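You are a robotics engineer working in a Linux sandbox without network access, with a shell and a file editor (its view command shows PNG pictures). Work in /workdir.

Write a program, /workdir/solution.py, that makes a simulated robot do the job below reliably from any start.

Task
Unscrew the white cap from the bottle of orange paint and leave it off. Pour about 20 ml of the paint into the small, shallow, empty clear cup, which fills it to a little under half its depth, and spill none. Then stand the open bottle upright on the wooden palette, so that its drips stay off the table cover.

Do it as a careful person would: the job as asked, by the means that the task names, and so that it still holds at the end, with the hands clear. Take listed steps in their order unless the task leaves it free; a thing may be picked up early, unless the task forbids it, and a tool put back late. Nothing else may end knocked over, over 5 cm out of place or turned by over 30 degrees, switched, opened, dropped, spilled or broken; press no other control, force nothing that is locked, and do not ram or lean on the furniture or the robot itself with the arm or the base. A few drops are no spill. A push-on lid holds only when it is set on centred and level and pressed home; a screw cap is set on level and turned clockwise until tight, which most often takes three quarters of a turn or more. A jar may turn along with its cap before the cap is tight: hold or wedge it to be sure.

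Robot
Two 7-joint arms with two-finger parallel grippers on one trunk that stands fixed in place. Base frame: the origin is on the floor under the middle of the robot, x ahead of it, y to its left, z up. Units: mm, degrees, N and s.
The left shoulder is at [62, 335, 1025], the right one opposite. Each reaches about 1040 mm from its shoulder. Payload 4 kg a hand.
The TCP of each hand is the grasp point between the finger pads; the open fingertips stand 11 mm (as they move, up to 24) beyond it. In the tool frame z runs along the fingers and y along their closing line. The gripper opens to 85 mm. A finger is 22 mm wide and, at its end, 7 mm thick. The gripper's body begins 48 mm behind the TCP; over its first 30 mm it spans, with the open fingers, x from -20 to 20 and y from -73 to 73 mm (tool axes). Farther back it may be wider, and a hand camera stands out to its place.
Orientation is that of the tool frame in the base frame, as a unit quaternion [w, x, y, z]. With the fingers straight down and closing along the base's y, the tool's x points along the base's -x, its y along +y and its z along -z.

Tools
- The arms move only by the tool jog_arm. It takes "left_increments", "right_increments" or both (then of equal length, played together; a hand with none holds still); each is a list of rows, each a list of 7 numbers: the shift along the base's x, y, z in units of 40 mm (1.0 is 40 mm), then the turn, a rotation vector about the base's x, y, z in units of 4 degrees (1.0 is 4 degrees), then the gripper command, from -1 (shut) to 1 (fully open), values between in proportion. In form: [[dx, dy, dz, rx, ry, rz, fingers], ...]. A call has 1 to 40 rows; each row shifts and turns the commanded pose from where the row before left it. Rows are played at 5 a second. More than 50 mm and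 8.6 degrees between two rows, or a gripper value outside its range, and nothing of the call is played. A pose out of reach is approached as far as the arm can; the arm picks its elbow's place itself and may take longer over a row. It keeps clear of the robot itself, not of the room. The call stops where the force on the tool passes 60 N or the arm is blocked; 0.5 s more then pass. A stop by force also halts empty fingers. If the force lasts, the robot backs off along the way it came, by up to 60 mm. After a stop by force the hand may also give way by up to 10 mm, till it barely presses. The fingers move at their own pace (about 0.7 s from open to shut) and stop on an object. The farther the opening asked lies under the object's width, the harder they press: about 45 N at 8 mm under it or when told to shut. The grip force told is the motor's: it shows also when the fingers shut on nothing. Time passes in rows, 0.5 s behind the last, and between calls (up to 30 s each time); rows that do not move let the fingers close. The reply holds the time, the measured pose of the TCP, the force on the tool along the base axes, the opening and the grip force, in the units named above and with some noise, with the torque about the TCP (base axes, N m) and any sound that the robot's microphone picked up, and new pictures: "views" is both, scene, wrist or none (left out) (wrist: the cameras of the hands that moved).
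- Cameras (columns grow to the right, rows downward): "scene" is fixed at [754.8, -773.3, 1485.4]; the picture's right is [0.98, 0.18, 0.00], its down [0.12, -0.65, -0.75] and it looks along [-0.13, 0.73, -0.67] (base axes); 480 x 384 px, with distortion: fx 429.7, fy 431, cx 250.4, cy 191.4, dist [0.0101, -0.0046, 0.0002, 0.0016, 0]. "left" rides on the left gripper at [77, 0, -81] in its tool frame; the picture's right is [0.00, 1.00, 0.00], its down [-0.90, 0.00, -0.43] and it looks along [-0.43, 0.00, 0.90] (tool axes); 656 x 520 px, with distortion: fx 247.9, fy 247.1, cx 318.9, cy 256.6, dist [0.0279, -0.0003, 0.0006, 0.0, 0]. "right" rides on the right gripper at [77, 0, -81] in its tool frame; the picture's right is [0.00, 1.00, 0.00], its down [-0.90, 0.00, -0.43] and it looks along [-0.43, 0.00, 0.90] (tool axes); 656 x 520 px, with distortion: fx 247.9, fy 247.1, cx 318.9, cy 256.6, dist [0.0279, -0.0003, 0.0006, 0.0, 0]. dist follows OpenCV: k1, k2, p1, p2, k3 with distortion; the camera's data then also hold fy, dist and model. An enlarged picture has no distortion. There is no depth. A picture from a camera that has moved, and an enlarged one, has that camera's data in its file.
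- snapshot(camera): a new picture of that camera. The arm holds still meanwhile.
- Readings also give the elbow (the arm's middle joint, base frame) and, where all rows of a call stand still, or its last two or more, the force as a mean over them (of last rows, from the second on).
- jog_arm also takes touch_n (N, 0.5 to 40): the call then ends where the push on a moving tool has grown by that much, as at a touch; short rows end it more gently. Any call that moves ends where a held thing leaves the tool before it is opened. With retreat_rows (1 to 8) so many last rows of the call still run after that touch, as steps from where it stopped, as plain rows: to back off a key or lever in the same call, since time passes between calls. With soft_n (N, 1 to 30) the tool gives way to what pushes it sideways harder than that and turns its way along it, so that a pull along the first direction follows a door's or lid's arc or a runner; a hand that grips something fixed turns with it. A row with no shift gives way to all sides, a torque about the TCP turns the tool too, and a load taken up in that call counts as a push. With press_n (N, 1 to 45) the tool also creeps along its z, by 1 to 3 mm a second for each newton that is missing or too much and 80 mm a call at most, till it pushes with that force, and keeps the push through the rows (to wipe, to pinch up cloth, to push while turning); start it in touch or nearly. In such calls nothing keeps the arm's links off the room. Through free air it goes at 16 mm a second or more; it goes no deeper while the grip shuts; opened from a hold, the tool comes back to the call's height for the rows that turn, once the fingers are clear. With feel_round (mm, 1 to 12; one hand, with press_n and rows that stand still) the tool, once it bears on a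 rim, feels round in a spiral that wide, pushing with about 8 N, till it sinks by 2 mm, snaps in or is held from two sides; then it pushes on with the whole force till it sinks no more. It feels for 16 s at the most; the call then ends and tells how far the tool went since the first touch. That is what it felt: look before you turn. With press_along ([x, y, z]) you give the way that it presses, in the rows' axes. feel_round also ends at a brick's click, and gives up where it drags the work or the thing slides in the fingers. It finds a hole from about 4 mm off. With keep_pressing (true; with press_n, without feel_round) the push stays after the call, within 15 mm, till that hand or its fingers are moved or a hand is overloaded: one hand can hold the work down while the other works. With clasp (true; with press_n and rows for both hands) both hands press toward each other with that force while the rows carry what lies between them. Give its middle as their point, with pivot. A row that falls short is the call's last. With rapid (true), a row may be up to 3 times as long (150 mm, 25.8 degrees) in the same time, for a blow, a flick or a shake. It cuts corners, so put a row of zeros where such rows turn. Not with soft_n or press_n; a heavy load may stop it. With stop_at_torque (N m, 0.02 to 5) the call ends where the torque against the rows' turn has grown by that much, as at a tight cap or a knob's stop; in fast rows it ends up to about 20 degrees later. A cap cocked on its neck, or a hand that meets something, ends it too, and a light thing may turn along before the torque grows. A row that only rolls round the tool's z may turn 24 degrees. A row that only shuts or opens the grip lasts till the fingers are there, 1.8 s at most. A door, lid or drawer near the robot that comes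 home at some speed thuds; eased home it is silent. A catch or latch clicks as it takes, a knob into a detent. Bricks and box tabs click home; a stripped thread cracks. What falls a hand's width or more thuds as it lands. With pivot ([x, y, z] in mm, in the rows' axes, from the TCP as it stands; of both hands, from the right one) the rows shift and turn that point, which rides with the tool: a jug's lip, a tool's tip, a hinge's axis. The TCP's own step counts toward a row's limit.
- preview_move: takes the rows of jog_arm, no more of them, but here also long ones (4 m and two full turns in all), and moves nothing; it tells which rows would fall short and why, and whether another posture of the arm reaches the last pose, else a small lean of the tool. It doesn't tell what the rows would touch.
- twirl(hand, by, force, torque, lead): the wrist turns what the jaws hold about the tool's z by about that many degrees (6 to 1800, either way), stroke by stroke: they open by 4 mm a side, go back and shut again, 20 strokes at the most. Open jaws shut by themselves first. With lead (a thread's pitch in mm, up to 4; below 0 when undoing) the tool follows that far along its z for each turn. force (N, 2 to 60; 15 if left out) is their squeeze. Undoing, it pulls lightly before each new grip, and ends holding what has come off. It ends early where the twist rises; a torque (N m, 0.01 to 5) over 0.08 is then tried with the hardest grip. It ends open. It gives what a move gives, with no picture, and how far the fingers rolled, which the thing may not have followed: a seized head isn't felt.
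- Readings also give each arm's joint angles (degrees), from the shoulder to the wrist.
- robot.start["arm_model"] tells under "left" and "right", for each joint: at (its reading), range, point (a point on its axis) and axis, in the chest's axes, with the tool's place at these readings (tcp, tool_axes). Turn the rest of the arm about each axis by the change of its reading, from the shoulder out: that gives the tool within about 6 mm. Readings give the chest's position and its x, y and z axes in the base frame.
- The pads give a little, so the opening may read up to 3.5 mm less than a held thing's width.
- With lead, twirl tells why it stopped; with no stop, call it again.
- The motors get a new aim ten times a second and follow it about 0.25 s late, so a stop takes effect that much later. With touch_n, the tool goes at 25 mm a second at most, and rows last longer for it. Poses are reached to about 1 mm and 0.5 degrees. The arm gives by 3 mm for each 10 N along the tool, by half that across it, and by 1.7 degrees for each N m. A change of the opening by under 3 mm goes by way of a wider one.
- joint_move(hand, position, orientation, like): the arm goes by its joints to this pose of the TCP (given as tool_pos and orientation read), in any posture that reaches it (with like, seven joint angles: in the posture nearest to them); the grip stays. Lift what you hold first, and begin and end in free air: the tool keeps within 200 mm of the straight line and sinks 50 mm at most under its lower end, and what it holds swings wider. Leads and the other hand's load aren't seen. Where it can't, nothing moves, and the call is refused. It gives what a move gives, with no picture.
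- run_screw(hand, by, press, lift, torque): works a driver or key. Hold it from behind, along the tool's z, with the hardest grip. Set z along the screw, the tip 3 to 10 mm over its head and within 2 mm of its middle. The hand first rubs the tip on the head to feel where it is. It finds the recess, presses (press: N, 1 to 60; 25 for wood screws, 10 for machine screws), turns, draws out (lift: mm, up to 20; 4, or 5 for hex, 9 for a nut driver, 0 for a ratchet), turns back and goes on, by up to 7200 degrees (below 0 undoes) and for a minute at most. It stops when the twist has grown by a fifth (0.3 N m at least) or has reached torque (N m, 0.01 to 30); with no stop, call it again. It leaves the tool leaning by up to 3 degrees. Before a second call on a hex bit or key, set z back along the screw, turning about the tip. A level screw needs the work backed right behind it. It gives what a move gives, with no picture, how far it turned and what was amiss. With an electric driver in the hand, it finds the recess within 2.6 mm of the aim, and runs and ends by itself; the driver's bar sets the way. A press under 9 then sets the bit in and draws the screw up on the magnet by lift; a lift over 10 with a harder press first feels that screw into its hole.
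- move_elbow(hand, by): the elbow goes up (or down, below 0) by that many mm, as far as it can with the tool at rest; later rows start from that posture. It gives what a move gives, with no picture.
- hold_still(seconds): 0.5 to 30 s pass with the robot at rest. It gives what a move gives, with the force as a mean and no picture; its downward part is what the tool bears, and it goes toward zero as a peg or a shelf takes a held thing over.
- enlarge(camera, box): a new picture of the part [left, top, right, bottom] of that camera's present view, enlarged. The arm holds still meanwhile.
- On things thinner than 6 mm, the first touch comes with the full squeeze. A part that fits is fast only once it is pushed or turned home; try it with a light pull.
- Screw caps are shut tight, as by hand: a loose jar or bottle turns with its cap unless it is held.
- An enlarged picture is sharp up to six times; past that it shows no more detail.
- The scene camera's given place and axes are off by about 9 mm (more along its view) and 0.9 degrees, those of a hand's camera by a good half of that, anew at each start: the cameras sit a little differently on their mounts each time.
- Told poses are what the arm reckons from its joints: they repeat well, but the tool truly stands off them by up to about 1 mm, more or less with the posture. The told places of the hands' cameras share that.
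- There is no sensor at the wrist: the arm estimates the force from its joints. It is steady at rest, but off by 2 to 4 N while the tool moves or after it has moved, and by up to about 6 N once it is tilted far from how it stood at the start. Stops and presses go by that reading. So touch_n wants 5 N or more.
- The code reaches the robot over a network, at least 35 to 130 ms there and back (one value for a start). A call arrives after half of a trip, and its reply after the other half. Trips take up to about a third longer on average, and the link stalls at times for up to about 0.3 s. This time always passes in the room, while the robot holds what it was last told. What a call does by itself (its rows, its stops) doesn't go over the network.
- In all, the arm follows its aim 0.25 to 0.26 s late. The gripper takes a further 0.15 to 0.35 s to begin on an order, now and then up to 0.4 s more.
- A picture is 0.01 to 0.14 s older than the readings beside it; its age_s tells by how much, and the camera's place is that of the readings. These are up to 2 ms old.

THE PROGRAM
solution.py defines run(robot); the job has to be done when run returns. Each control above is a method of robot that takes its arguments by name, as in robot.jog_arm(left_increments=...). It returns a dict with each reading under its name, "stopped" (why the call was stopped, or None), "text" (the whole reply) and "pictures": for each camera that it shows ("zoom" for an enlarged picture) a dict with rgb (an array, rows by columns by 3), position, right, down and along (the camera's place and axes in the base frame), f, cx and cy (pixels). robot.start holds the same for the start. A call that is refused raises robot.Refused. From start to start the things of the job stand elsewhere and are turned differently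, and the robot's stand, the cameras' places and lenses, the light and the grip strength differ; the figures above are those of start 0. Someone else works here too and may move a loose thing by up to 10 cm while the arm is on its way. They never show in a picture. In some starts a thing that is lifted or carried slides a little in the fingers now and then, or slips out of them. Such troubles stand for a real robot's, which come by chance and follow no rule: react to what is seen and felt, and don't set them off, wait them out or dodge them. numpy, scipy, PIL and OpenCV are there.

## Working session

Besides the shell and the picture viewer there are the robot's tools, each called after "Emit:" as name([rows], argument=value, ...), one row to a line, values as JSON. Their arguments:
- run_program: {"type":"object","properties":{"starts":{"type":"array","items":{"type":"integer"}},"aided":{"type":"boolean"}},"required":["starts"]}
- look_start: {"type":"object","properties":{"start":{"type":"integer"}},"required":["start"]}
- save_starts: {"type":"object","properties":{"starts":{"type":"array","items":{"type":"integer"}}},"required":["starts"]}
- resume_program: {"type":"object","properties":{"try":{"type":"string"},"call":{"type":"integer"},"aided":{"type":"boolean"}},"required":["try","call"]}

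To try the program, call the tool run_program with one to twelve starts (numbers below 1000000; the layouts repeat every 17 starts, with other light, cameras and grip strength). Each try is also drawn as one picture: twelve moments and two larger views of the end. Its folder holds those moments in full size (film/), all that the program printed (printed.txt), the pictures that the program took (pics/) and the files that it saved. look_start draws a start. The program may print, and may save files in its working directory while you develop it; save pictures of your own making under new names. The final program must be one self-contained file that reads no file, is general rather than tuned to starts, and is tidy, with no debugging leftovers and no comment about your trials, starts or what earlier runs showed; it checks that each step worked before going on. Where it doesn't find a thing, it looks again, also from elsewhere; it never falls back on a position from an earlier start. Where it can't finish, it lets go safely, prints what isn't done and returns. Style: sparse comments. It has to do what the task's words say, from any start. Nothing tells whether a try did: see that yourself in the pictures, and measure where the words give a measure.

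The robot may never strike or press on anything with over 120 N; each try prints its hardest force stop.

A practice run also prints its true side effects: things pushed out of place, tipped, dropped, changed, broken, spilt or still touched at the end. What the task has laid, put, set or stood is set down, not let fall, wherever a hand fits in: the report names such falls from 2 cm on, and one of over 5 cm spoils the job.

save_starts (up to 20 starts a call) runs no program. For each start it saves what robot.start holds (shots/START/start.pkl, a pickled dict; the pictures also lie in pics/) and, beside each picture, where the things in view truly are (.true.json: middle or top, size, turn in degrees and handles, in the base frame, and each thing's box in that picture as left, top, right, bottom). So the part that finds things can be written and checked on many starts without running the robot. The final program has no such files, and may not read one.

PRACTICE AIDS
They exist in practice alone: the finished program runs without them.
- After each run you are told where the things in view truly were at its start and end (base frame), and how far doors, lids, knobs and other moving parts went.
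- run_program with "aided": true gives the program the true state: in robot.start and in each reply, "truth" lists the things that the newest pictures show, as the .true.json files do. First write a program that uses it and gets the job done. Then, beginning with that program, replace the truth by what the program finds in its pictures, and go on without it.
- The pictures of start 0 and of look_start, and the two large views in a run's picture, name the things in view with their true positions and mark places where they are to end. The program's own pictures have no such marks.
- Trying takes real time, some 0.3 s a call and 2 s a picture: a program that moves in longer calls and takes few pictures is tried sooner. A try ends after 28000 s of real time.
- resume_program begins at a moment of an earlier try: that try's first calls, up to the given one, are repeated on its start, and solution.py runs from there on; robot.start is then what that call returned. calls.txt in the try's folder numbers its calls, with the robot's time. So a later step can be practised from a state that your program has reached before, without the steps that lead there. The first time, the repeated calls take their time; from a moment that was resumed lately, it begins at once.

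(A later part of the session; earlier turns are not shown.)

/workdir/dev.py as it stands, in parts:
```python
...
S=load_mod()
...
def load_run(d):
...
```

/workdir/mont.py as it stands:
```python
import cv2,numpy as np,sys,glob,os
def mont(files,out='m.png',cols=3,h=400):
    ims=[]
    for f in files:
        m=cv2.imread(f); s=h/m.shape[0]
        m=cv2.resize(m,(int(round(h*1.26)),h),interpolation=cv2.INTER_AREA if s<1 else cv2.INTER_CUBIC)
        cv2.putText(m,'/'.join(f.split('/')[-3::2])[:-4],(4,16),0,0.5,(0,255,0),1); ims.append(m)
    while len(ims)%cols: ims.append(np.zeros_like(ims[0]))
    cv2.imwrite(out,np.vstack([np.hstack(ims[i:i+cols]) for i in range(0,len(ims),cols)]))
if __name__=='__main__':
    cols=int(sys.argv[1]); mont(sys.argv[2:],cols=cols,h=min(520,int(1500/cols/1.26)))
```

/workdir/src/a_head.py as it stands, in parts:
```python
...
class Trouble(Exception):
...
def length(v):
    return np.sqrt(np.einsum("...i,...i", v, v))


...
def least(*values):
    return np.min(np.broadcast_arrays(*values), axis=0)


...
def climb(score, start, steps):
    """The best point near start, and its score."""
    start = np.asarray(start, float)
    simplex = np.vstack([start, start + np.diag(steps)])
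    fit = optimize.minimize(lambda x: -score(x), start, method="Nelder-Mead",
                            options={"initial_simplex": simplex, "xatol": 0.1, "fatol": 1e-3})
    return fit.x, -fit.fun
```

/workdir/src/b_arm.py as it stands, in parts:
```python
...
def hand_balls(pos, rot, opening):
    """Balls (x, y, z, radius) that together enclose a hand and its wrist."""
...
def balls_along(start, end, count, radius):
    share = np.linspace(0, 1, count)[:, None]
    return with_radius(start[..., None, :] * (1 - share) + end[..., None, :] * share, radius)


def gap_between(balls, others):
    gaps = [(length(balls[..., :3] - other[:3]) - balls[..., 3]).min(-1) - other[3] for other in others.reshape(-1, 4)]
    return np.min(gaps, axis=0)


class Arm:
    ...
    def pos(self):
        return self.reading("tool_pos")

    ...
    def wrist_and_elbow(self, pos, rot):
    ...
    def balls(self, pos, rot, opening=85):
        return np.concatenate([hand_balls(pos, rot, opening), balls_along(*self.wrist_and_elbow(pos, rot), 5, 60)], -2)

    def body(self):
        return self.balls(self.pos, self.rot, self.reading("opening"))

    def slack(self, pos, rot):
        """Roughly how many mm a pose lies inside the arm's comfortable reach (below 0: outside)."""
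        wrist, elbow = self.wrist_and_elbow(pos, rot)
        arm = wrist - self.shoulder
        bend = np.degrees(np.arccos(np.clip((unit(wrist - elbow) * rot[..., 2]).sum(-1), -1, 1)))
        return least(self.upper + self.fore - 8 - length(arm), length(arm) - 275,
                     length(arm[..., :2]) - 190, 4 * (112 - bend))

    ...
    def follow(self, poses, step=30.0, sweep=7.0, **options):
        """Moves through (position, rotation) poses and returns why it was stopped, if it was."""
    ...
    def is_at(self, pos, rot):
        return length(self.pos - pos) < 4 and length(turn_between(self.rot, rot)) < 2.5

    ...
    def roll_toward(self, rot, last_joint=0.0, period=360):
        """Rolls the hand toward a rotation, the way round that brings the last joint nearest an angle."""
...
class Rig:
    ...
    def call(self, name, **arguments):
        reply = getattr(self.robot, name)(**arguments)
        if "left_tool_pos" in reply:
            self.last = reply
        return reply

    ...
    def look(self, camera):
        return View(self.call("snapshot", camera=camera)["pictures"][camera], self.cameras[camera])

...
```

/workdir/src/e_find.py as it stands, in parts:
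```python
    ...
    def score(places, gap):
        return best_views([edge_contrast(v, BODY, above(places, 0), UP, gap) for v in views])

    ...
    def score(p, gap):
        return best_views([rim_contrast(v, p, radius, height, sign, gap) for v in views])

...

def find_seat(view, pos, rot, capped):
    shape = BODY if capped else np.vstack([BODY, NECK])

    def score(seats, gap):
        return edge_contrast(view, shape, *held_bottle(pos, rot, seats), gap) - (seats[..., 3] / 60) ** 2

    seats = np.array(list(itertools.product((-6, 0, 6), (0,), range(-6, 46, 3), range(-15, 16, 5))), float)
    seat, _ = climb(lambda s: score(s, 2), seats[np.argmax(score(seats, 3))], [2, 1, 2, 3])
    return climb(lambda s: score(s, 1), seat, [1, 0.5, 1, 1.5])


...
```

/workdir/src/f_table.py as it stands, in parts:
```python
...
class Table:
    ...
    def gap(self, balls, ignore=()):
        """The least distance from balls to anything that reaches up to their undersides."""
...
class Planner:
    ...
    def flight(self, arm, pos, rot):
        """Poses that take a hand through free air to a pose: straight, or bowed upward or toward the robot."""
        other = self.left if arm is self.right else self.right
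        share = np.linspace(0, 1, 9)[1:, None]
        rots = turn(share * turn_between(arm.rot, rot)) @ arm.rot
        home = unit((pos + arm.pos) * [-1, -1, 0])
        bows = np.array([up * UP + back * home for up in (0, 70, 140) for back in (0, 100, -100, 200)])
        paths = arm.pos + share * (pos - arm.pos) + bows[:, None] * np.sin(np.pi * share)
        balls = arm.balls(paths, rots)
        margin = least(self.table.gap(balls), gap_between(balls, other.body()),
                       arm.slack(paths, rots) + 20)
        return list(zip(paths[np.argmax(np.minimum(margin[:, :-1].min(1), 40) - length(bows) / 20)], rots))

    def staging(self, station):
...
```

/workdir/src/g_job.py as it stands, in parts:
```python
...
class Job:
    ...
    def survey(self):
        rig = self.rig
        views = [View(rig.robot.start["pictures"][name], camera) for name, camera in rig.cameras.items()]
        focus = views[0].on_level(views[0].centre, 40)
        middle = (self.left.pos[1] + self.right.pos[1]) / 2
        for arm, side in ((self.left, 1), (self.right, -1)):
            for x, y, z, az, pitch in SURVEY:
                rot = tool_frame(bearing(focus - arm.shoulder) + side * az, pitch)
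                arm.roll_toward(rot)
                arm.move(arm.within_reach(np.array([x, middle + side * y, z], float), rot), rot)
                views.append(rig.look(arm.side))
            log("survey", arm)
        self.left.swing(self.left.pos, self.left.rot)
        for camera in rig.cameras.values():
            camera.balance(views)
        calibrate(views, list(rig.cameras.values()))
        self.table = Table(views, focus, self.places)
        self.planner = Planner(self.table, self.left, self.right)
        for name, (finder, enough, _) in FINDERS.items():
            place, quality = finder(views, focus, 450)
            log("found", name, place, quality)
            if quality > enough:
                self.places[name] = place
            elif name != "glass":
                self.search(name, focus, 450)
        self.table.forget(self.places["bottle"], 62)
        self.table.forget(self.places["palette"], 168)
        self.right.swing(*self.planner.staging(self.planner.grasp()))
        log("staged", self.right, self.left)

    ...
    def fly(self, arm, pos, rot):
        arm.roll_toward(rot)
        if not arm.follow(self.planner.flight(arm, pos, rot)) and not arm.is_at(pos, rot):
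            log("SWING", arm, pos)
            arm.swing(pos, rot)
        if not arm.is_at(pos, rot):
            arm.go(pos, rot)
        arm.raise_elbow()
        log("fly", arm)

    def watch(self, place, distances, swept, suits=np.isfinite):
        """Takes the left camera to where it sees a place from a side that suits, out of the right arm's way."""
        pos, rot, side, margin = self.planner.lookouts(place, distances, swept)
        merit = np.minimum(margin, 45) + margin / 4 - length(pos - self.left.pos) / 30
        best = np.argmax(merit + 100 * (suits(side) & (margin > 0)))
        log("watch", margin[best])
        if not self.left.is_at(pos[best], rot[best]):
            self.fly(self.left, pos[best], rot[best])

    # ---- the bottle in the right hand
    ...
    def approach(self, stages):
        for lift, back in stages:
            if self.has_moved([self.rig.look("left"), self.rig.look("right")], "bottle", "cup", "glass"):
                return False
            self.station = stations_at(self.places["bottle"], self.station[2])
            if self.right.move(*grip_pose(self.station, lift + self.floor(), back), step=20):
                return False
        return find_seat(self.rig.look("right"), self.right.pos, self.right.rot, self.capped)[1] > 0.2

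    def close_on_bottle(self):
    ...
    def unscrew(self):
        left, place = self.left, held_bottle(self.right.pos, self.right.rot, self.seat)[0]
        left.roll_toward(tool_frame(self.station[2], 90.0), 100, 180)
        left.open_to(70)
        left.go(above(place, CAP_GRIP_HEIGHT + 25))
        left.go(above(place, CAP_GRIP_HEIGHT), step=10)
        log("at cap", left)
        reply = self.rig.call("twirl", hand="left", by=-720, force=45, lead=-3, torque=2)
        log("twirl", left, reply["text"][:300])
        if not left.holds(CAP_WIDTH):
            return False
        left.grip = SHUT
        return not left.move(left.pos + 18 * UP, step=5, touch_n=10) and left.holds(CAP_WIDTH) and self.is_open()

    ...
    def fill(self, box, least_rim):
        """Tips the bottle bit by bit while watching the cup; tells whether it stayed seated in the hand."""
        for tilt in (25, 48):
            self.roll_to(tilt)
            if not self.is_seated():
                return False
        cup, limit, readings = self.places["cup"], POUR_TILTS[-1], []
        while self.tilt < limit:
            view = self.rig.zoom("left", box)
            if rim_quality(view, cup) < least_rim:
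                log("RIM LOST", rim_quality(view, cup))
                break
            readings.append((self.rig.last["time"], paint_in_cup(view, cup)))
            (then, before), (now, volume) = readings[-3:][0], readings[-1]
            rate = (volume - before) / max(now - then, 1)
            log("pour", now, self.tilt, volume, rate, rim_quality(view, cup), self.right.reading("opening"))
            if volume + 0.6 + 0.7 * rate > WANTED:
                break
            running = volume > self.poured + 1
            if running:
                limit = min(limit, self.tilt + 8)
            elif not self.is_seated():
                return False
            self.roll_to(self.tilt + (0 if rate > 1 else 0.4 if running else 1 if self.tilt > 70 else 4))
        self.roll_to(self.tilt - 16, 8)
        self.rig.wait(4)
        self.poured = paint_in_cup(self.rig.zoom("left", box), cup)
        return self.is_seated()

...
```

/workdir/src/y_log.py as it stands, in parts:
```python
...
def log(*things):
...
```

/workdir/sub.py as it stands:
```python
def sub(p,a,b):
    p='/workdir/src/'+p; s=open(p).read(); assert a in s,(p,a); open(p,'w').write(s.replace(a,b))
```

```bash
cd /workdir; for s in 16 0 7 10 5 9; do echo == $s; grep -E "MOVED|SLIP|STOP|SWING|ROLL|RIM|search|go failed|palette [0-9]|standing|open|closed|poured| rim" runs/014_start$s/log.txt | cut -c1-230; done; grep twirl runs/014_start16/log.txt | cut -c 100-500
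```

```text
== 16
30 closed [r t=68 p=[690. -72. 834.] j=[  1.  69.  -3. 104.  49. -77.  -4.] F=[ 3. -2.  3.] op=61.9 ez=1179] [-2.5, -0.7, -0.6, -3.3] 0.46 TRUE [691.0, -71.0, 829.0] 0
49 STOP twirl it has come off its thread and is still held
left_opening: 48.3
51 open 0.99
79 rim [611.2, 66.0] 0.22 TRUE [610.0, 69.0, 775.0] 0
153 poured 20.71
173 on palette 107.54 0.00
180 standing [809.4, -257.3] 0.61
183 on palette 121.55 0.00
== 0
30 closed [r t=63 p=[875. -82. 834.] j=[ 21.  73.   1.  79. -13. -57.   5.] F=[-2.  0. -1.] op=60.0 ez=1145] [-0.9, -0.5, -1.0, -0.1] 0.49 TRUE [880.0, -79.0, 829.0] 0
58 STOP twirl it has come off its thread and is still held
left_opening: 48.7
60 open 1.00
65 STOP jog_arm stopped in row 5 (left hand): the force on the tool changed by as much as was asked; the commanded pose now lies on the row's line, as far along as the tool got
88 rim [791.0, -5.3] 0.25 TRUE [791.0, -3.0, 775.0] 0
162 poured 21.49
179 on palette 95.22 0.00
186 standing [755.9, -321.3] 0.58
189 on palette 126.22 0.00
== 7
30 closed [r t=53 p=[ 478. -343.  834.] j=[-52.  69.  -4. 122.  98. -79.  10.] F=[ 3.  3. -4.] op=62.0 ez=1173] [-2.8, 0.2, -0.5, -0.8] 0.49 TRUE [480.0, -342.0, 829.0] 0
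49 STOP twirl it has come off its thread and is still held
left_opening: 48.9
51 open 1.00
56 STOP jog_arm stopped in row 5 (left hand): the force on the tool changed by as much as was asked; the commanded pose now lies on the row's line, as far along as the tool got
87 rim [666.4, -541.2] 0.26 TRUE [666.0, -540.0, 775.0] 0
165 poured 21.79
186 on palette 108.52 0.00
193 standing [439.4, -752.6] 0.64
196 on palette 112.43 0.00
== 10
30 closed [r t=56 p=[ 553. -513.  834.] j=[-59.  69.  -4.  98.  99. -82. -13.] F=[-1. -2.  0.] op=62.1 ez=1173] [-3.9, 1.5, -1.9, -1.1] 0.46 TRUE [554.0, -511.0, 829.0] 0
43 SLIP
49 MOVED bottle
66 closed [r t=89 p=[ 432. -338.  834.] j=[-54.  69.  -4. 119. 112. -78.   6.] F=[-0. -2.  1.] op=62.1 ez=1177] [-3.1, 1.0, -0.7, -1.8] 0.47 TRUE [433.0, -336.0, 829.0] 0
79 STOP jog_arm stopped in row 4 (right hand): the force on the tool changed by as much as was asked; the commanded pose now lies on the row's line, as far along as the tool got
85 STOP twirl it has come off its thread and is still held
left_opening: 48.0
87 open 1.00
92 STOP jog_arm stopped in row 5 (left hand): the force on the tool changed by as much as was asked; the commanded pose now lies on the row's line, as far along as the tool got
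139 rim [510.0, -234.6] 0.28 TRUE [510.0, -234.0, 775.0] 0
219 poured 19.54
220 SWING [l t=241 p=[ 387. -221. 1175.] j=[ 30.  16. -28.  88. -19.  28.  35.] F=[-2. -1.  2.] op=85.1 ez=1430] [175.4, -316.8, 1052.4]
223 go failed [l t=243 p=[ 388. -221. 1174.] j=[ 30.  16. -28.  88. -19.  28.  35.] F=[-1. -1.  2.] op=85.1 ez=1430] [175.4, -316.8, 1052.4] time: 243.4
left_opening: 85.1
263 on palette 73.73 0.00
270 standing [368.3, -703.8] 0.62
273 on palette 122.56 0.00
== 5
30 closed [r t=61 p=[750.  -0. 834.] j=[ 22.  69.  -1.  99.   8. -72.  -0.] F=[-4.  4.  1.] op=61.2 ez=1173] [-2.7, 0.6, -0.6, -0.4] 0.48 TRUE [751.0, 1.0, 829.0] 0
49 STOP twirl it has come off its thread and is still held
left_opening: 48.8
51 open 0.89
56 STOP jog_arm stopped in row 5 (left hand): the force on the tool changed by as much as was asked; the commanded pose now lies on the row's line, as far along as the tool got
85 rim [747.5, -115.6] 0.29 TRUE [747.0, -115.0, 775.0] 0
165 poured 21.76
182 on palette 98.24 0.00
189 standing [839.2, -296.9] 0.64
192 on palette 148.68 0.00
== 9
30 closed [r t=63 p=[ 929. -108.  834.] j=[ 12.  77.   1.  68.  11. -49.  -7.] F=[0. 2. 0.] op=61.6 ez=1122] [-0.6, -0.8, -0.3, -0.9] 0.37 TRUE [934.0, -106.0, 829.0] 0
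58 STOP twirl it has come off its thread and is still held
left_opening: 48.9
60 open 1.00
65 STOP jog_arm stopped in row 5 (left hand): the force on the tool changed by as much as was asked; the commanded pose now lies on the row's line, as far along as the tool got
82 rim [646.7, -1.1] 0.28 TRUE [647.0, -1.0, 775.0] 0
158 poured 20.23
178 on palette 98.31 0.00
185 standing [847.5, -298.4] 0.50
188 on palette 125.81 0.00

48.3 ez=1301] time: 117.8
```

```bash
cd /workdir && grep -vE "relook|  seat" runs/014_start10/log.txt | cut -c1-250 | tail -90
```

```text
17 fly [l t=45 p=[ 495. -176. 1044.] j=[ 27.  29. -11.  90. -56.  34.  85.] F=[-1. -2.  0.] op=85.1 ez=1392]
18 fly [r t=47 p=[ 498. -559.  983.] j=[-65.  50.  -1. 101. 106. -91. -27.] F=[-1. -0.  2.] op=85.1 ez=1292]
30 closed [r t=56 p=[ 553. -513.  834.] j=[-59.  69.  -4.  98.  99. -82. -13.] F=[-1. -2.  0.] op=62.1 ez=1173] [-3.9, 1.5, -1.9, -1.1] 0.46 TRUE [554.0, -511.0, 829.0] 0
30 route [[555.7, -509.9, 40.0], [353.5, -215.6, 80.0]]
30 watch 48.33
31 fly [l t=59 p=[ 497.   13. 1034.] j=[  8.  40. -12.  68. -35.  86. 112.] F=[ 1. -3.  1.] op=85.1 ez=1348]
43 SLIP
45 set down [r t=69 p=[ 433. -336.  839.] j=[-53.  68.  -4. 116. 115. -79.   2.] F=[ 1. -2. -0.] op=62.1 ez=1186] TRUE [514.0, -452.0, 845.0] 0
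49 MOVED bottle
52 watch 45.83
53 fly [l t=79 p=[ 500.    0. 1045.] j=[  3.  32. -12.  86. -49.  69. 109.] F=[ 1. -3.  1.] op=85.1 ez=1383]
54 fly [r t=81 p=[ 398. -398.  984.] j=[-61.  45.   1. 119. 122. -92. -13.] F=[-0. -1.  1.] op=85.1 ez=1320]
66 closed [r t=89 p=[ 432. -338.  834.] j=[-54.  69.  -4. 119. 112. -78.   6.] F=[-0. -2.  1.] op=62.1 ez=1177] [-3.1, 1.0, -0.7, -1.8] 0.47 TRUE [433.0, -336.0, 829.0] 0
66 route [[434.1, -333.4, 60.0], [353.5, -215.6, 80.0]]
66 watch 48.33
67 fly [l t=92 p=[ 497.   12. 1036.] j=[  7.  40. -13.  67. -34.  87. 111.] F=[ 0. -3. -0.] op=85.1 ez=1347]
79 STOP jog_arm stopped in row 4 (right hand): the force on the tool changed by as much as was asked; the commanded pose now lies on the row's line, as far along as the tool got
79 set down [r t=100 p=[ 352. -219.  834.] j=[-44.  70.  -6. 126. 118. -71.  12.] F=[ 1. -3.  2.] op=62.1 ez=1166] TRUE [353.0, -218.0, 845.0] 0
80 fly [l t=104 p=[ 353. -218.  999.] j=[66. 47. 11. 44. -8. 89.  4.] F=[ 0. -0. -1.] op=85.1 ez=1313]
84 at cap [l t=110 p=[ 353. -219.  906.] j=[61. 49. -2. 56.  1. 75. 38.] F=[ 0. -1.  1.] op=70.4 ez=1299]
85 STOP twirl it has come off its thread and is still held
85 twirl [l t=138 p=[ 352. -217.  915.] j=[  77.   52.   38.   57.  -30.   80. -165.] F=[ 2. -3. -2.] op=48.0 ez=1284] time: 137.9
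left_tool_pos: [352.3, -216.6, 915.3]
left_orientation: [0.001, 0.504, 0.864, 0.0]
left_force: [2.4, -2.6, -1.9]
left_torque: [0.54, 0.3, 0.0]
left_opening: 48.0
left_grasp_force: 38.3
left_joint angles: [77.3, 51.5, 38.3, 57.1, -29.6, 79.7, -164.9]
left_elbow: [138.9, 7.9, 1283.9]
right
87 open 1.00
90 fly [l t=148 p=[ 485.  -96. 1000.] j=[ 30.  49. -43.  50.  31.  90. -15.] F=[-1. -2. -0.] op=48.0 ez=1305]
92 STOP jog_arm stopped in row 5 (left hand): the force on the tool changed by as much as was asked; the commanded pose now lies on the row's line, as far along as the tool got
92 cap down [l t=151 p=[486. -96. 784.] j=[ 28.  60. -37.  69.  36.  62. -22.] F=[ 0. -1.  1.] op=48.0 ez=1237]
95 route [[353.5, -215.6, 80.0], [605.5, -491.6, 10.0], [629.5, -503.6, -10.0], [629.5, -503.6, -20.0], [593.5, -467.6, -40.0], [497.5, -347.6, -40.0], [461.5, -311.6, -40.0], [458.0, -296.7, -40.0]]
95 watch 50.83
97 fly [l t=164 p=[ 519.   35. 1035.] j=[-13.  32. -35.  89. -30.  56.  91.] F=[ 0. -2. -2.] op=85.1 ez=1385]
139 rim [510.0, -234.6] 0.28 TRUE [510.0, -234.0, 775.0] 0
144 pour 192.00 48 0.00 0.00 0.28 62.1
147 pour 193.40 52 0.00 0.00 0.28 62.1
150 pour 194.90 56 0.00 0.00 0.28 62.1
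153 pour 196.10 60 0.00 0.00 0.28 62.1
156 pour 197.30 64 0.00 0.00 0.28 62.1
159 pour 198.60 68 0.00 0.00 0.28 62.1
162 pour 199.80 72 0.00 0.00 0.28 62.1
165 pour 201.10 73 0.00 0.00 0.28 62.1
168 pour 202.40 74 0.00 0.00 0.28 62.1
171 pour 203.70 75 0.00 0.00 0.28 62.1
174 pour 205.20 76 0.00 0.00 0.28 62.1
177 pour 206.60 77 0.00 0.00 0.28 62.1
180 pour 207.80 78 0.00 0.00 0.28 62.1
183 pour 209.10 79 0.38 0.15 0.28 62.1
186 pour 210.40 80 2.77 1.07 0.27 62.1
188 pour 211.50 80 4.68 1.79 0.28 62.1
190 pour 212.60 80 6.45 1.67 0.27 62.1
192 pour 213.70 80 6.96 1.04 0.28 62.1
194 pour 214.80 80 7.11 0.30 0.28 62.1
196 pour 215.90 80.40 8.03 0.49 0.28 62.1
198 pour 217.00 80.80 9.52 1.09 0.28 62.1
200 pour 218.10 80.80 10.87 1.29 0.28 62.1
202 pour 219.20 80.80 12.24 1.24 0.28 62.1
204 pour 220.30 80.80 12.70 0.83 0.28 62.1
206 pour 221.40 81.20 15.06 1.28 0.28 62.1
208 pour 222.50 81.20 15.09 1.09 0.28 62.1
210 pour 223.60 81.20 16.96 0.87 0.28 62.1
212 pour 224.70 81.60 17.79 1.23 0.28 62.1
214 pour 225.80 81.60 19.07 0.96 0.28 62.1
219 poured 19.54
219 route [[458.0, -296.7, -40.0], [593.5, -515.6, -50.0], [617.5, -539.6, -30.0], [617.5, -551.6, -20.0], [366.2, -704.1, 30.0]]
219 watch 52.08
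220 SWING [l t=241 p=[ 387. -221. 1175.] j=[ 30.  16. -28.  88. -19.  28.  35.] F=[-2. -1.  2.] op=85.1 ez=1430] [175.4, -316.8, 1052.4]
223 go failed [l t=243 p=[ 388. -221. 1174.] j=[ 30.  16. -28.  88. -19.  28.  35.] F=[-1. -1.  2.] op=85.1 ez=1430] [175.4, -316.8, 1052.4] time: 243.4
left_tool_pos: [387.5, -220.7, 1174.4]
left_orientation: [0.263, 0.711, -0.545, 0.358]
left_force: [-1.2, -1.2, 1.8]
left_torque: [0.4, 0.08, 0.22]
left_opening: 85.1
left_grasp_force: 0.0
left_joint angles: [29.6, 16.0, -27.7, 88.5, -19.4, 28.4, 35.0]
left_elbow: [161.9, 278.9, 1430.0]

225 route [[458.0, -296.7, -40.0], [593.5, -515.6, -50.0], [617.5, -539.6, -30.0], [617.5, -551.6, -20.0], [366.2, -704.1, 30.0]]
225 watch 45.00
226 fly [l t=248 p=[ 251. -309. 1230.] j=[ 64.  20. -14.  65.   9.  52.  -5.] F=[ 0. -2.  0.] op=85.1 ez=1420]
263 on palette 73.73 0.00
263 before True
265 set down [r t=272 p=[ 363. -706.  838.] j=[ -81.   72.    8.   84.  112. -101.  -20.] F=[-1. -2.  4.] op=62.1 ez=1155] TRUE [364.0, -704.0, 845.0] 0
270 standing [368.3, -703.8] 0.62
273 on palette 122.56 0.00
```

View /workdir/runs/014_start10/film.png

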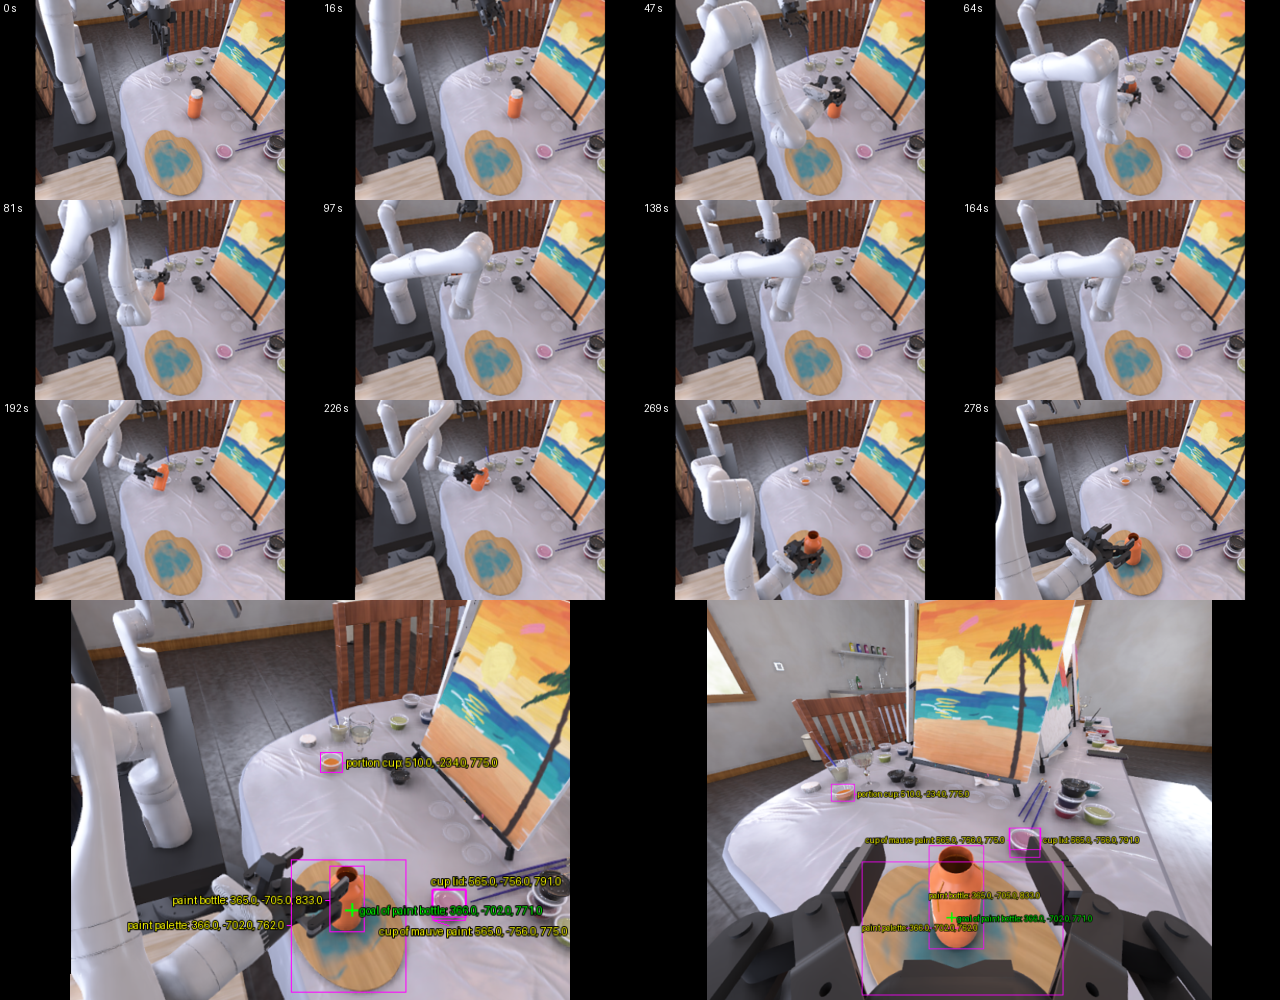

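```bash
cd /workdir && sed -n 1,75p runs/014_start10/log.txt | cut -c1-220; ls runs/014_start10/pics | grep png | head -40 | tr '\n' ' '
```

```text
7 survey [l t=11 p=[ 499.   67. 1090.] j=[ 32.  23.  34.  83. -49.  83. 102.] F=[ 0. -2.  1.] op=85.1 ez=1410]
14 survey [r t=22 p=[ 500. -593. 1090.] j=[ -78.   20.  -39.   89.  158.  -59. -109.] F=[-1. -1.  0.] op=85.1 ez=1420]
15 found bottle [554.7, -510.9] 0.46 TRUE [554.0, -512.0, 829.0] 0
15 found cup [510.7, -233.9] 0.12 TRUE [510.0, -234.0, 775.0] 0
15 found glass [595.0, -240.1] 0.09 TRUE [594.0, -242.0, 835.0] 0
15 found palette [366.2, -704.1] 1.00 TRUE [366.0, -702.0, 762.0] 0
16 staged [r t=40 p=[ 440. -472. 1090.] j=[-68.  29.  -0. 119. 108. -93. -30.] F=[-0. -1.  1.] op=85.1 ez=1391] [l t=40 p=[ 499.   67. 1090.] j=[  9.  22.  -2.  82. -37.  75.  93.] F=[-1. -2. -1.] op=85.1 ez=1416]
16 watch 48.33
17 fly [l t=45 p=[ 495. -176. 1044.] j=[ 27.  29. -11.  90. -56.  34.  85.] F=[-1. -2.  0.] op=85.1 ez=1392]
18 fly [r t=47 p=[ 498. -559.  983.] j=[-65.  50.  -1. 101. 106. -91. -27.] F=[-1. -0.  2.] op=85.1 ez=1292]
20   relook bottle lr [555.2, -511.3] 0.55 0.61 TRUE [554.0, -512.0, 829.0] 0
20   relook cup lr [509.8, -232.8] 0.15 1.38 TRUE [510.0, -234.0, 775.0] 0
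20   relook glass lr [595.1, -241.5] 0.13 1.42 TRUE [594.0, -242.0, 835.0] 0
23   relook bottle lr [554.7, -510.5] 0.75 0.97 TRUE [554.0, -512.0, 829.0] 0
23   relook cup lr [510.0, -233.1] 0.15 1.04 TRUE [510.0, -234.0, 775.0] 0
23   relook glass lr [595.0, -241.4] 0.13 1.26 TRUE [594.0, -242.0, 835.0] 0
26   relook bottle lr [555.7, -509.9] 0.73 1.19 TRUE [554.0, -512.0, 829.0] 0
26   relook cup lr [510.0, -233.2] 0.15 0.98 TRUE [510.0, -234.0, 775.0] 0
26   relook glass lr [595.0, -241.2] 0.14 1.09 TRUE [594.0, -242.0, 835.0] 0
30 closed [r t=56 p=[ 553. -513.  834.] j=[-59.  69.  -4.  98.  99. -82. -13.] F=[-1. -2.  0.] op=62.1 ez=1173] [-3.9, 1.5, -1.9, -1.1] 0.46 TRUE [554.0, -511.0, 829.0] 0
30 route [[555.7, -509.9, 40.0], [353.5, -215.6, 80.0]]
30 watch 48.33
31 fly [l t=59 p=[ 497.   13. 1034.] j=[  8.  40. -12.  68. -35.  86. 112.] F=[ 1. -3.  1.] op=85.1 ez=1348]
32   relook glass l [595.4, -243.4] 0.13 3.34 TRUE [594.0, -242.0, 835.0] 0
32   relook cup l [510.6, -234.6] 0.15 0.68 TRUE [510.0, -234.0, 775.0] 0
34   seat [-3.8, -0.2, -0.1, 0.0] 0.47 [r t=60 p=[ 553. -513.  850.] j=[-59.  67.  -4. 100. 100. -82. -14.] F=[-1. -1. -2.] op=62.1 ez=1188] TRUE [554.0, -511.0, 845.0] 0
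35   relook glass l [595.3, -243.3] 0.13 3.23 TRUE [594.0, -242.0, 835.0] 0
35   relook cup l [510.5, -234.7] 0.15 0.79 TRUE [510.0, -234.0, 775.0] 0
35   relook palette l [351.0, -663.8] 0.62 43.07 TRUE [366.0, -702.0, 762.0] 0
37   seat [-3.6, -0.5, 0.2, -0.3] 0.48 [r t=62 p=[ 513. -453.  850.] j=[-57.  66.  -3. 105. 105. -83.  -9.] F=[-0. -3. -1.] op=62.1 ez=1193] TRUE [514.0, -452.0, 845.0] 0
38   relook glass l [595.3, -243.5] 0.13 3.35 TRUE [594.0, -242.0, 835.0] 0
38   relook cup l [510.5, -234.7] 0.15 0.84 TRUE [510.0, -234.0, 775.0] 0
40   seat [-3.5, -0.4, -0.2, 0.1] 0.49 [r t=64 p=[ 472. -396.  851.] j=[-56.  66.  -3. 111. 111. -83.  -4.] F=[-0. -2. -2.] op=62.1 ez=1195] TRUE [514.0, -452.0, 845.0] 0
41   relook glass l [595.3, -243.4] 0.13 3.29 TRUE [594.0, -242.0, 835.0] 0
41   relook cup l [510.5, -234.4] 0.15 0.51 TRUE [510.0, -234.0, 775.0] 0
43   seat [0.2, -0.6, 0.5, -13.0] 0.31 [r t=66 p=[ 432. -337.  850.] j=[-53.  66.  -4. 117. 115. -80.   1.] F=[ 0. -1. -1.] op=62.1 ez=1197] TRUE [514.0, -452.0, 845.0] 0
43 SLIP
45 set down [r t=69 p=[ 433. -336.  839.] j=[-53.  68.  -4. 116. 115. -79.   2.] F=[ 1. -2. -0.] op=62.1 ez=1186] TRUE [514.0, -452.0, 845.0] 0
49   relook bottle lr [434.3, -333.2] 0.84 17.22 TRUE [433.0, -336.0, 829.0] 0
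49 MOVED bottle
49   relook cup l [510.5, -234.0] 0.15 0.20 TRUE [510.0, -234.0, 775.0] 0
49   relook glass lr [595.7, -242.2] 0.11 2.23 TRUE [594.0, -242.0, 835.0] 0
52 watch 45.83
53 fly [l t=79 p=[ 500.    0. 1045.] j=[  3.  32. -12.  86. -49.  69. 109.] F=[ 1. -3.  1.] op=85.1 ez=1383]
54 fly [r t=81 p=[ 398. -398.  984.] j=[-61.  45.   1. 119. 122. -92. -13.] F=[-0. -1.  1.] op=85.1 ez=1320]
56   relook bottle lr [434.6, -334.6] 0.56 1.43 TRUE [433.0, -336.0, 829.0] 0
56   relook cup l [510.2, -234.1] 0.15 0.47 TRUE [510.0, -234.0, 775.0] 0
56   relook glass lr [595.8, -242.2] 0.13 2.26 TRUE [594.0, -242.0, 835.0] 0
59   relook bottle lr [434.4, -333.6] 0.83 1.01 TRUE [433.0, -336.0, 829.0] 0
59   relook cup l [510.5, -234.1] 0.15 0.27 TRUE [510.0, -234.0, 775.0] 0
59   relook glass lr [595.9, -242.1] 0.12 2.16 TRUE [594.0, -242.0, 835.0] 0
62   relook bottle lr [434.1, -333.4] 0.80 0.40 TRUE [433.0, -336.0, 829.0] 0
62   relook cup l [510.2, -233.8] 0.15 0.46 TRUE [510.0, -234.0, 775.0] 0
62   relook glass lr [595.8, -242.1] 0.12 2.12 TRUE [594.0, -242.0, 835.0] 0
66 closed [r t=89 p=[ 432. -338.  834.] j=[-54.  69.  -4. 119. 112. -78.   6.] F=[-0. -2.  1.] op=62.1 ez=1177] [-3.1, 1.0, -0.7, -1.8] 0.47 TRUE [433.0, -336.0, 829.0] 0
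66 route [[434.1, -333.4, 60.0], [353.5, -215.6, 80.0]]
66 watch 48.33
67 fly [l t=92 p=[ 497.   12. 1036.] j=[  7.  40. -13.  67. -34.  87. 111.] F=[ 0. -3. -0.] op=85.1 ez=1347]
68   relook glass l [595.5, -243.1] 0.13 3.00 TRUE [594.0, -242.0, 835.0] 0
68   relook cup l [510.4, -234.2] 0.15 0.38 TRUE [510.0, -234.0, 775.0] 0
70   seat [-3.2, -0.1, -0.5, 0.2] 0.48 [r t=94 p=[ 432. -336.  849.] j=[-54.  66.  -4. 120. 112. -78.   5.] F=[ 1. -1. -2.] op=62.1 ez=1193] TRUE [433.0, -336.0, 829.0] 0
71   relook glass l [595.7, -243.2] 0.12 3.13 TRUE [594.0, -242.0, 835.0] 0
71   relook cup l [510.4, -234.2] 0.15 0.41 TRUE [510.0, -234.0, 775.0] 0
73   seat [-3.4, -0.4, -0.6, -0.1] 0.48 [r t=95 p=[ 393. -278.  850.] j=[-50.  67.  -5. 124. 116. -75.   7.] F=[ 0. -2. -1.] op=62.1 ez=1190] TRUE [433.0, -336.0, 829.0] 0
74   relook glass l [595.5, -243.2] 0.13 3.14 TRUE [594.0, -242.0, 835.0] 0
74   relook cup l [510.7, -234.4] 0.15 0.50 TRUE [510.0, -234.0, 775.0] 0
74   relook palette l [394.7, -698.1] 0.62 29.10 TRUE [366.0, -702.0, 762.0] 0
76   seat [-3.5, -0.5, -1.0, 0.1] 0.48 [r t=97 p=[ 352. -220.  850.] j=[-44.  68.  -6. 128. 118. -72.  11.] F=[ 0. -1. -1.] op=62.1 ez=1184] TRUE [353.0, -218.0, 845.0] 0
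77   relook glass l [595.6, -243.0] 0.12 2.96 TRUE [594.0, -242.0, 835.0] 0
77   relook cup l [510.7, -234.4] 0.15 0.50 TRUE [510.0, -234.0, 775.0] 0
77   relook palette l [381.8, -686.7] 0.76 23.44 TRUE [366.0, -702.0, 762.0] 0
79 STOP jog_arm stopped in row 4 (right hand): the force on the tool changed by as much as was asked; the commanded pose now lies on the row's line, as far along as the tool got
79 set down [r t=100 p=[ 352. -219.  834.] j=[-44.  70.  -6. 126. 118. -71.  12.] F=[ 1. -3.  2.] op=62.1 ez=1166] TRUE [353.0, -218.0, 845.0] 0
80 fly [l t=104 p=[ 353. -218.  999.] j=[66. 47. 11. 44. -8. 89.  4.] F=[ 0. -0. -1.] op=85.1 ez=1313]
84 at cap [l t=110 p=[ 353. -219.  906.] j=[61. 49. -2. 56.  1. 75. 38.] F=[ 0. -1.  1.] op=70.4 ez=1299]
000_left.png 000_right.png 000_scene.png 004_left.png 006_left.png 009_left.png 013_right.png 015_right.png 018_right.png 025_left.png 026_right.png 028_left.png 029_right.png 031_left.png 032_right.png 035_right.png 037_right.png 040_left.png 042_right.png 043_left.png 045_right.png 046_left.png 049_right.png 050_left.png 052_right.png 058_left.png 059_right.png 067_left.png 068_right.png 070_left.png 071_right.png 073_left.png 074_right.png 077_right.png 079_right.png 082_left.png 084_right.png 085_left.png 087_right.png 088_left.png 
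```

```bash
cd /workdir && python3 mont.py 3 runs/014_start10/pics/{045_right,049_right,052_right,050_left,058_left,059_right}.png
```

```text
(no output)
```

View /workdir/m.png

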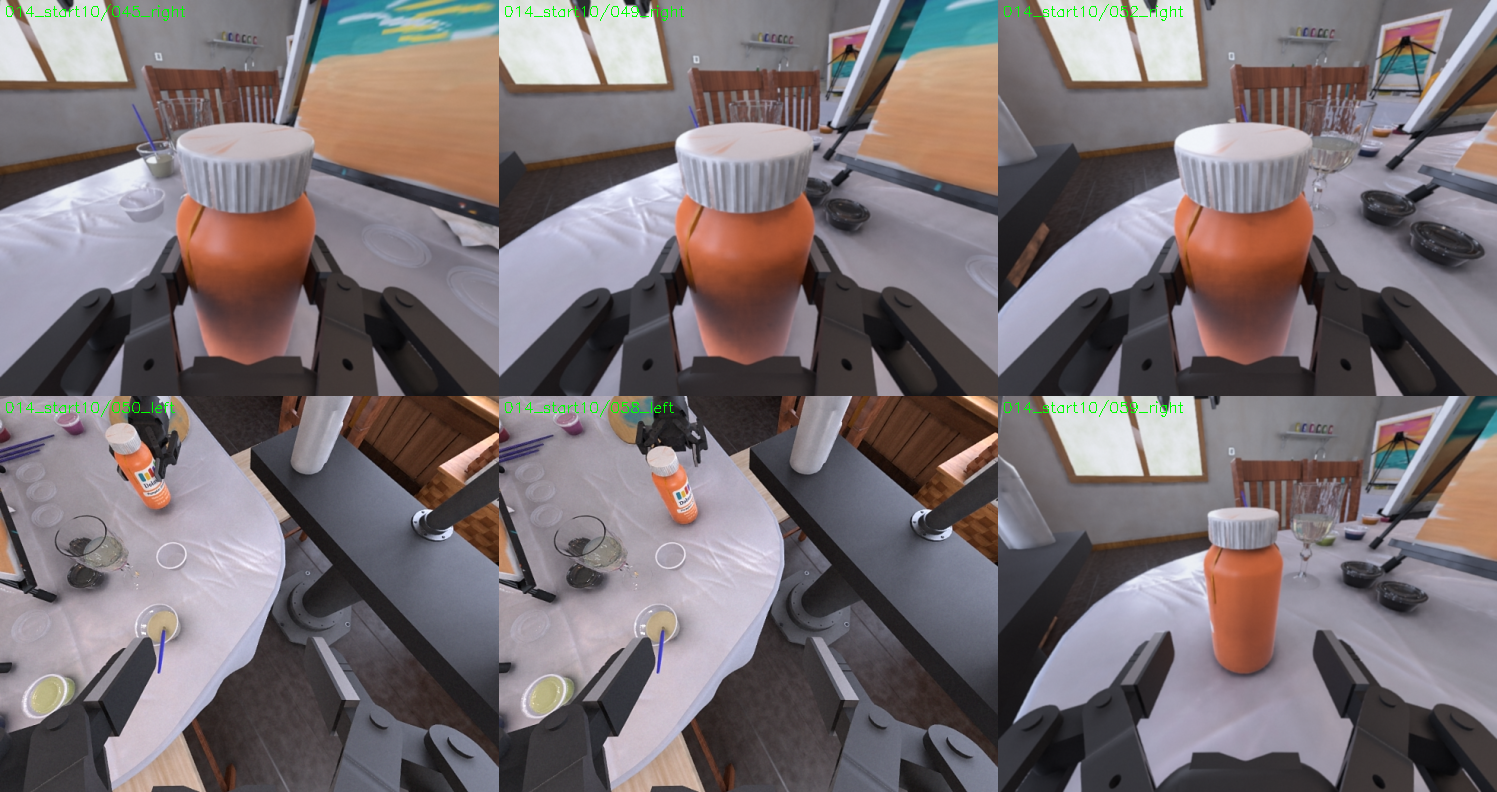

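```bash
cd /workdir && python3 - <<'EOF'
from sub import sub
sub('e_find.py','''    seats = np.array(list(itertools.product((-6, 0, 6), (0,), range(-6, 46, 3), range(-15, 16, 5))), float)
    seat, _ = climb(lambda s: score(s, 2), seats[np.argmax(score(seats, 3))], [2, 1, 2, 3])
    return climb(lambda s: score(s, 1), seat, [1, 0.5, 1, 1.5])
''','''    seats = np.array(list(itertools.product(range(-12, 10, 3), (0,), range(-6, 46, 3), range(-15, 16, 5))), float)
    guesses = [expected, *seats[np.argsort(-score(seats, 2.5))[:3]]]
    rough = [climb(lambda s: score(s, 2), guess, [2, 1, 2, 3])[0] for guess in guesses]
    return max((climb(lambda s: score(s, 1), seat, [1, 0.5, 1, 1.5]) for seat in [expected, *rough]), key=lambda f: f[1])
''')
sub('e_find.py','def find_seat(view, pos, rot, capped):','def find_seat(view, pos, rot, capped, expected):')
sub('g_job.py','''        return find_seat(self.rig.look("right"), self.right.pos, self.right.rot, self.capped)[1] > 0.2
''','''        return self.look_at_seat()[1] > 0.2

    def look_at_seat(self):
        return find_seat(self.rig.look("right"), self.right.pos, self.right.rot, self.capped, self.seat + self.seat_bias)
''')
sub('g_job.py','find_seat(self.rig.look("right"), self.right.pos, self.right.rot, self.capped)','self.look_at_seat()')
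sub('b_arm.py','''        return np.concatenate([hand_balls(pos, rot, opening), balls_along(*self.wrist_and_elbow(pos, rot), 5, 60)], -2)
''','''        wrist, elbow = self.wrist_and_elbow(pos, rot)
        return np.concatenate([hand_balls(pos, rot, opening), balls_along(wrist, elbow, 5, 60),
                               balls_along(elbow, self.shoulder, 5, 60)], -2)
''')
sub('f_table.py','''        margin = least(self.table.gap(balls), gap_between(balls, other.body()),
                       arm.slack(paths, rots) + 20)
        return list(zip(paths[np.argmax(np.minimum(margin[:, :-1].min(1), 40) - length(bows) / 20)], rots))
''','''        margin = least(self.table.gap(balls), gap_between(balls, other.body()), arm.slack(paths, rots) + 20, 40)
        margin = margin[:, :-1].min(1)
        best = np.argmax(margin - length(bows) / 20)
        return list(zip(paths[best], rots)), margin[best]
''')
sub('f_table.py','''"""Poses that take a hand through free air to a pose: straight, or bowed upward or toward the robot."""''','''"""A way through free air, straight or bowed upward or sideways, and its margin."""''')
sub('g_job.py','arm.follow(self.planner.flight(arm, pos, rot))','arm.follow(self.planner.flight(arm, pos, rot)[0])')
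sub('g_job.py','''        best = np.argmax(merit + 100 * (suits(side) & (margin > 0)))
        log("watch", margin[best])
        if not self.left.is_at(pos[best], rot[best]):
            self.fly(self.left, pos[best], rot[best])
''','''        merit += 100 * (suits(side) & (margin > 0))
        for i in np.argsort(-merit)[:200]:
            merit[i] += 1000 + 3 * min(self.planner.flight(self.left, pos[i], rot[i])[1], 25)
        for _ in range(3):
            best = np.argmax(merit)
            log("watch", margin[best], self.planner.flight(self.left, pos[best], rot[best])[1])
            with contextlib.suppress(Trouble):
                return self.fly(self.left, pos[best], rot[best])
            merit[length(pos - pos[best]) < 150] = -np.inf
        raise Trouble("the left hand finds no place to watch from")
''')
sub('g_job.py','''        arm.roll_toward(rot)
        if not arm.follow(''','''        if arm.is_at(pos, rot):
            return
        arm.roll_toward(rot)
        if not arm.follow(''')
sub('g_job.py','volume + 0.6 + 0.7 * rate','volume + 1.3 + 0.7 * rate')
sub('g_job.py','''log("twirl", left, reply["text"][:300])''','''log("twirl", left)''')
sub('g_job.py','''        reply = self.rig.call("twirl"''','''        self.rig.call("twirl"''')
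EOF
sh build.sh; cat > t17.py <<'EOF'
from dev import *
V,cams=load_run('runs/014_start10')
for k in ('037_right','042_right','045_right','049_right','052_right'):
    v=V[k]; mount=np.array([[0,1,0],[-0.9026,0,-0.4305],[-0.4305,0,0.9026]]).T
    rot=v.told_rot@mount.T; pos=v.told_pos-rot@S.CAMERA_MOUNT
    t=time.time(); print(k,pos,S.find_seat(v,pos,rot,True,np.array([0,0,20.,0])),S.find_seat(v,pos,rot,True,np.array([-3.9,1.5,-1.9,-1.1])),time.time()-t)
EOF
python3 t17.py
```

```text
1311 solution.py
037_right [ 553.2 -512.5  834.7] (array([-4. ,  1.1, -1.1, -1. ]), np.float64(0.46249814399862516)) (array([-4. ,  1.1, -1.1, -1. ]), np.float64(0.46249814399862516)) 0.4858896732330322
042_right [ 552.6 -512.6  850.5] (array([-4. ,  1.1, -1.1, -1.1]), np.float64(0.4678451817876903)) (array([-4. ,  1.1, -1.1, -1.1]), np.float64(0.4678451817876903)) 0.5160565376281738
045_right [ 513.1 -453.2  850.5] (array([-3.9,  1.1, -1.2, -1.2]), np.float64(0.4828686632320662)) (array([-3.9,  1.1, -1.2, -1.2]), np.float64(0.4828686632320662)) 0.430448055267334
049_right [ 472.3 -395.1  851.2] (array([-4. ,  1. , -1.6, -0.7]), np.float64(0.48529837146049415)) (array([-4. ,  1. , -1.6, -0.7]), np.float64(0.48529837146049415)) 0.43967771530151367
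052_right [ 432.7 -336.9  850.3] (array([-4. ,  1.1, -1.1, -1. ]), np.float64(0.4771776454482399)) (array([-4. ,  1.1, -1. , -1. ]), np.float64(0.4771832966400565)) 0.4451727867126465
```

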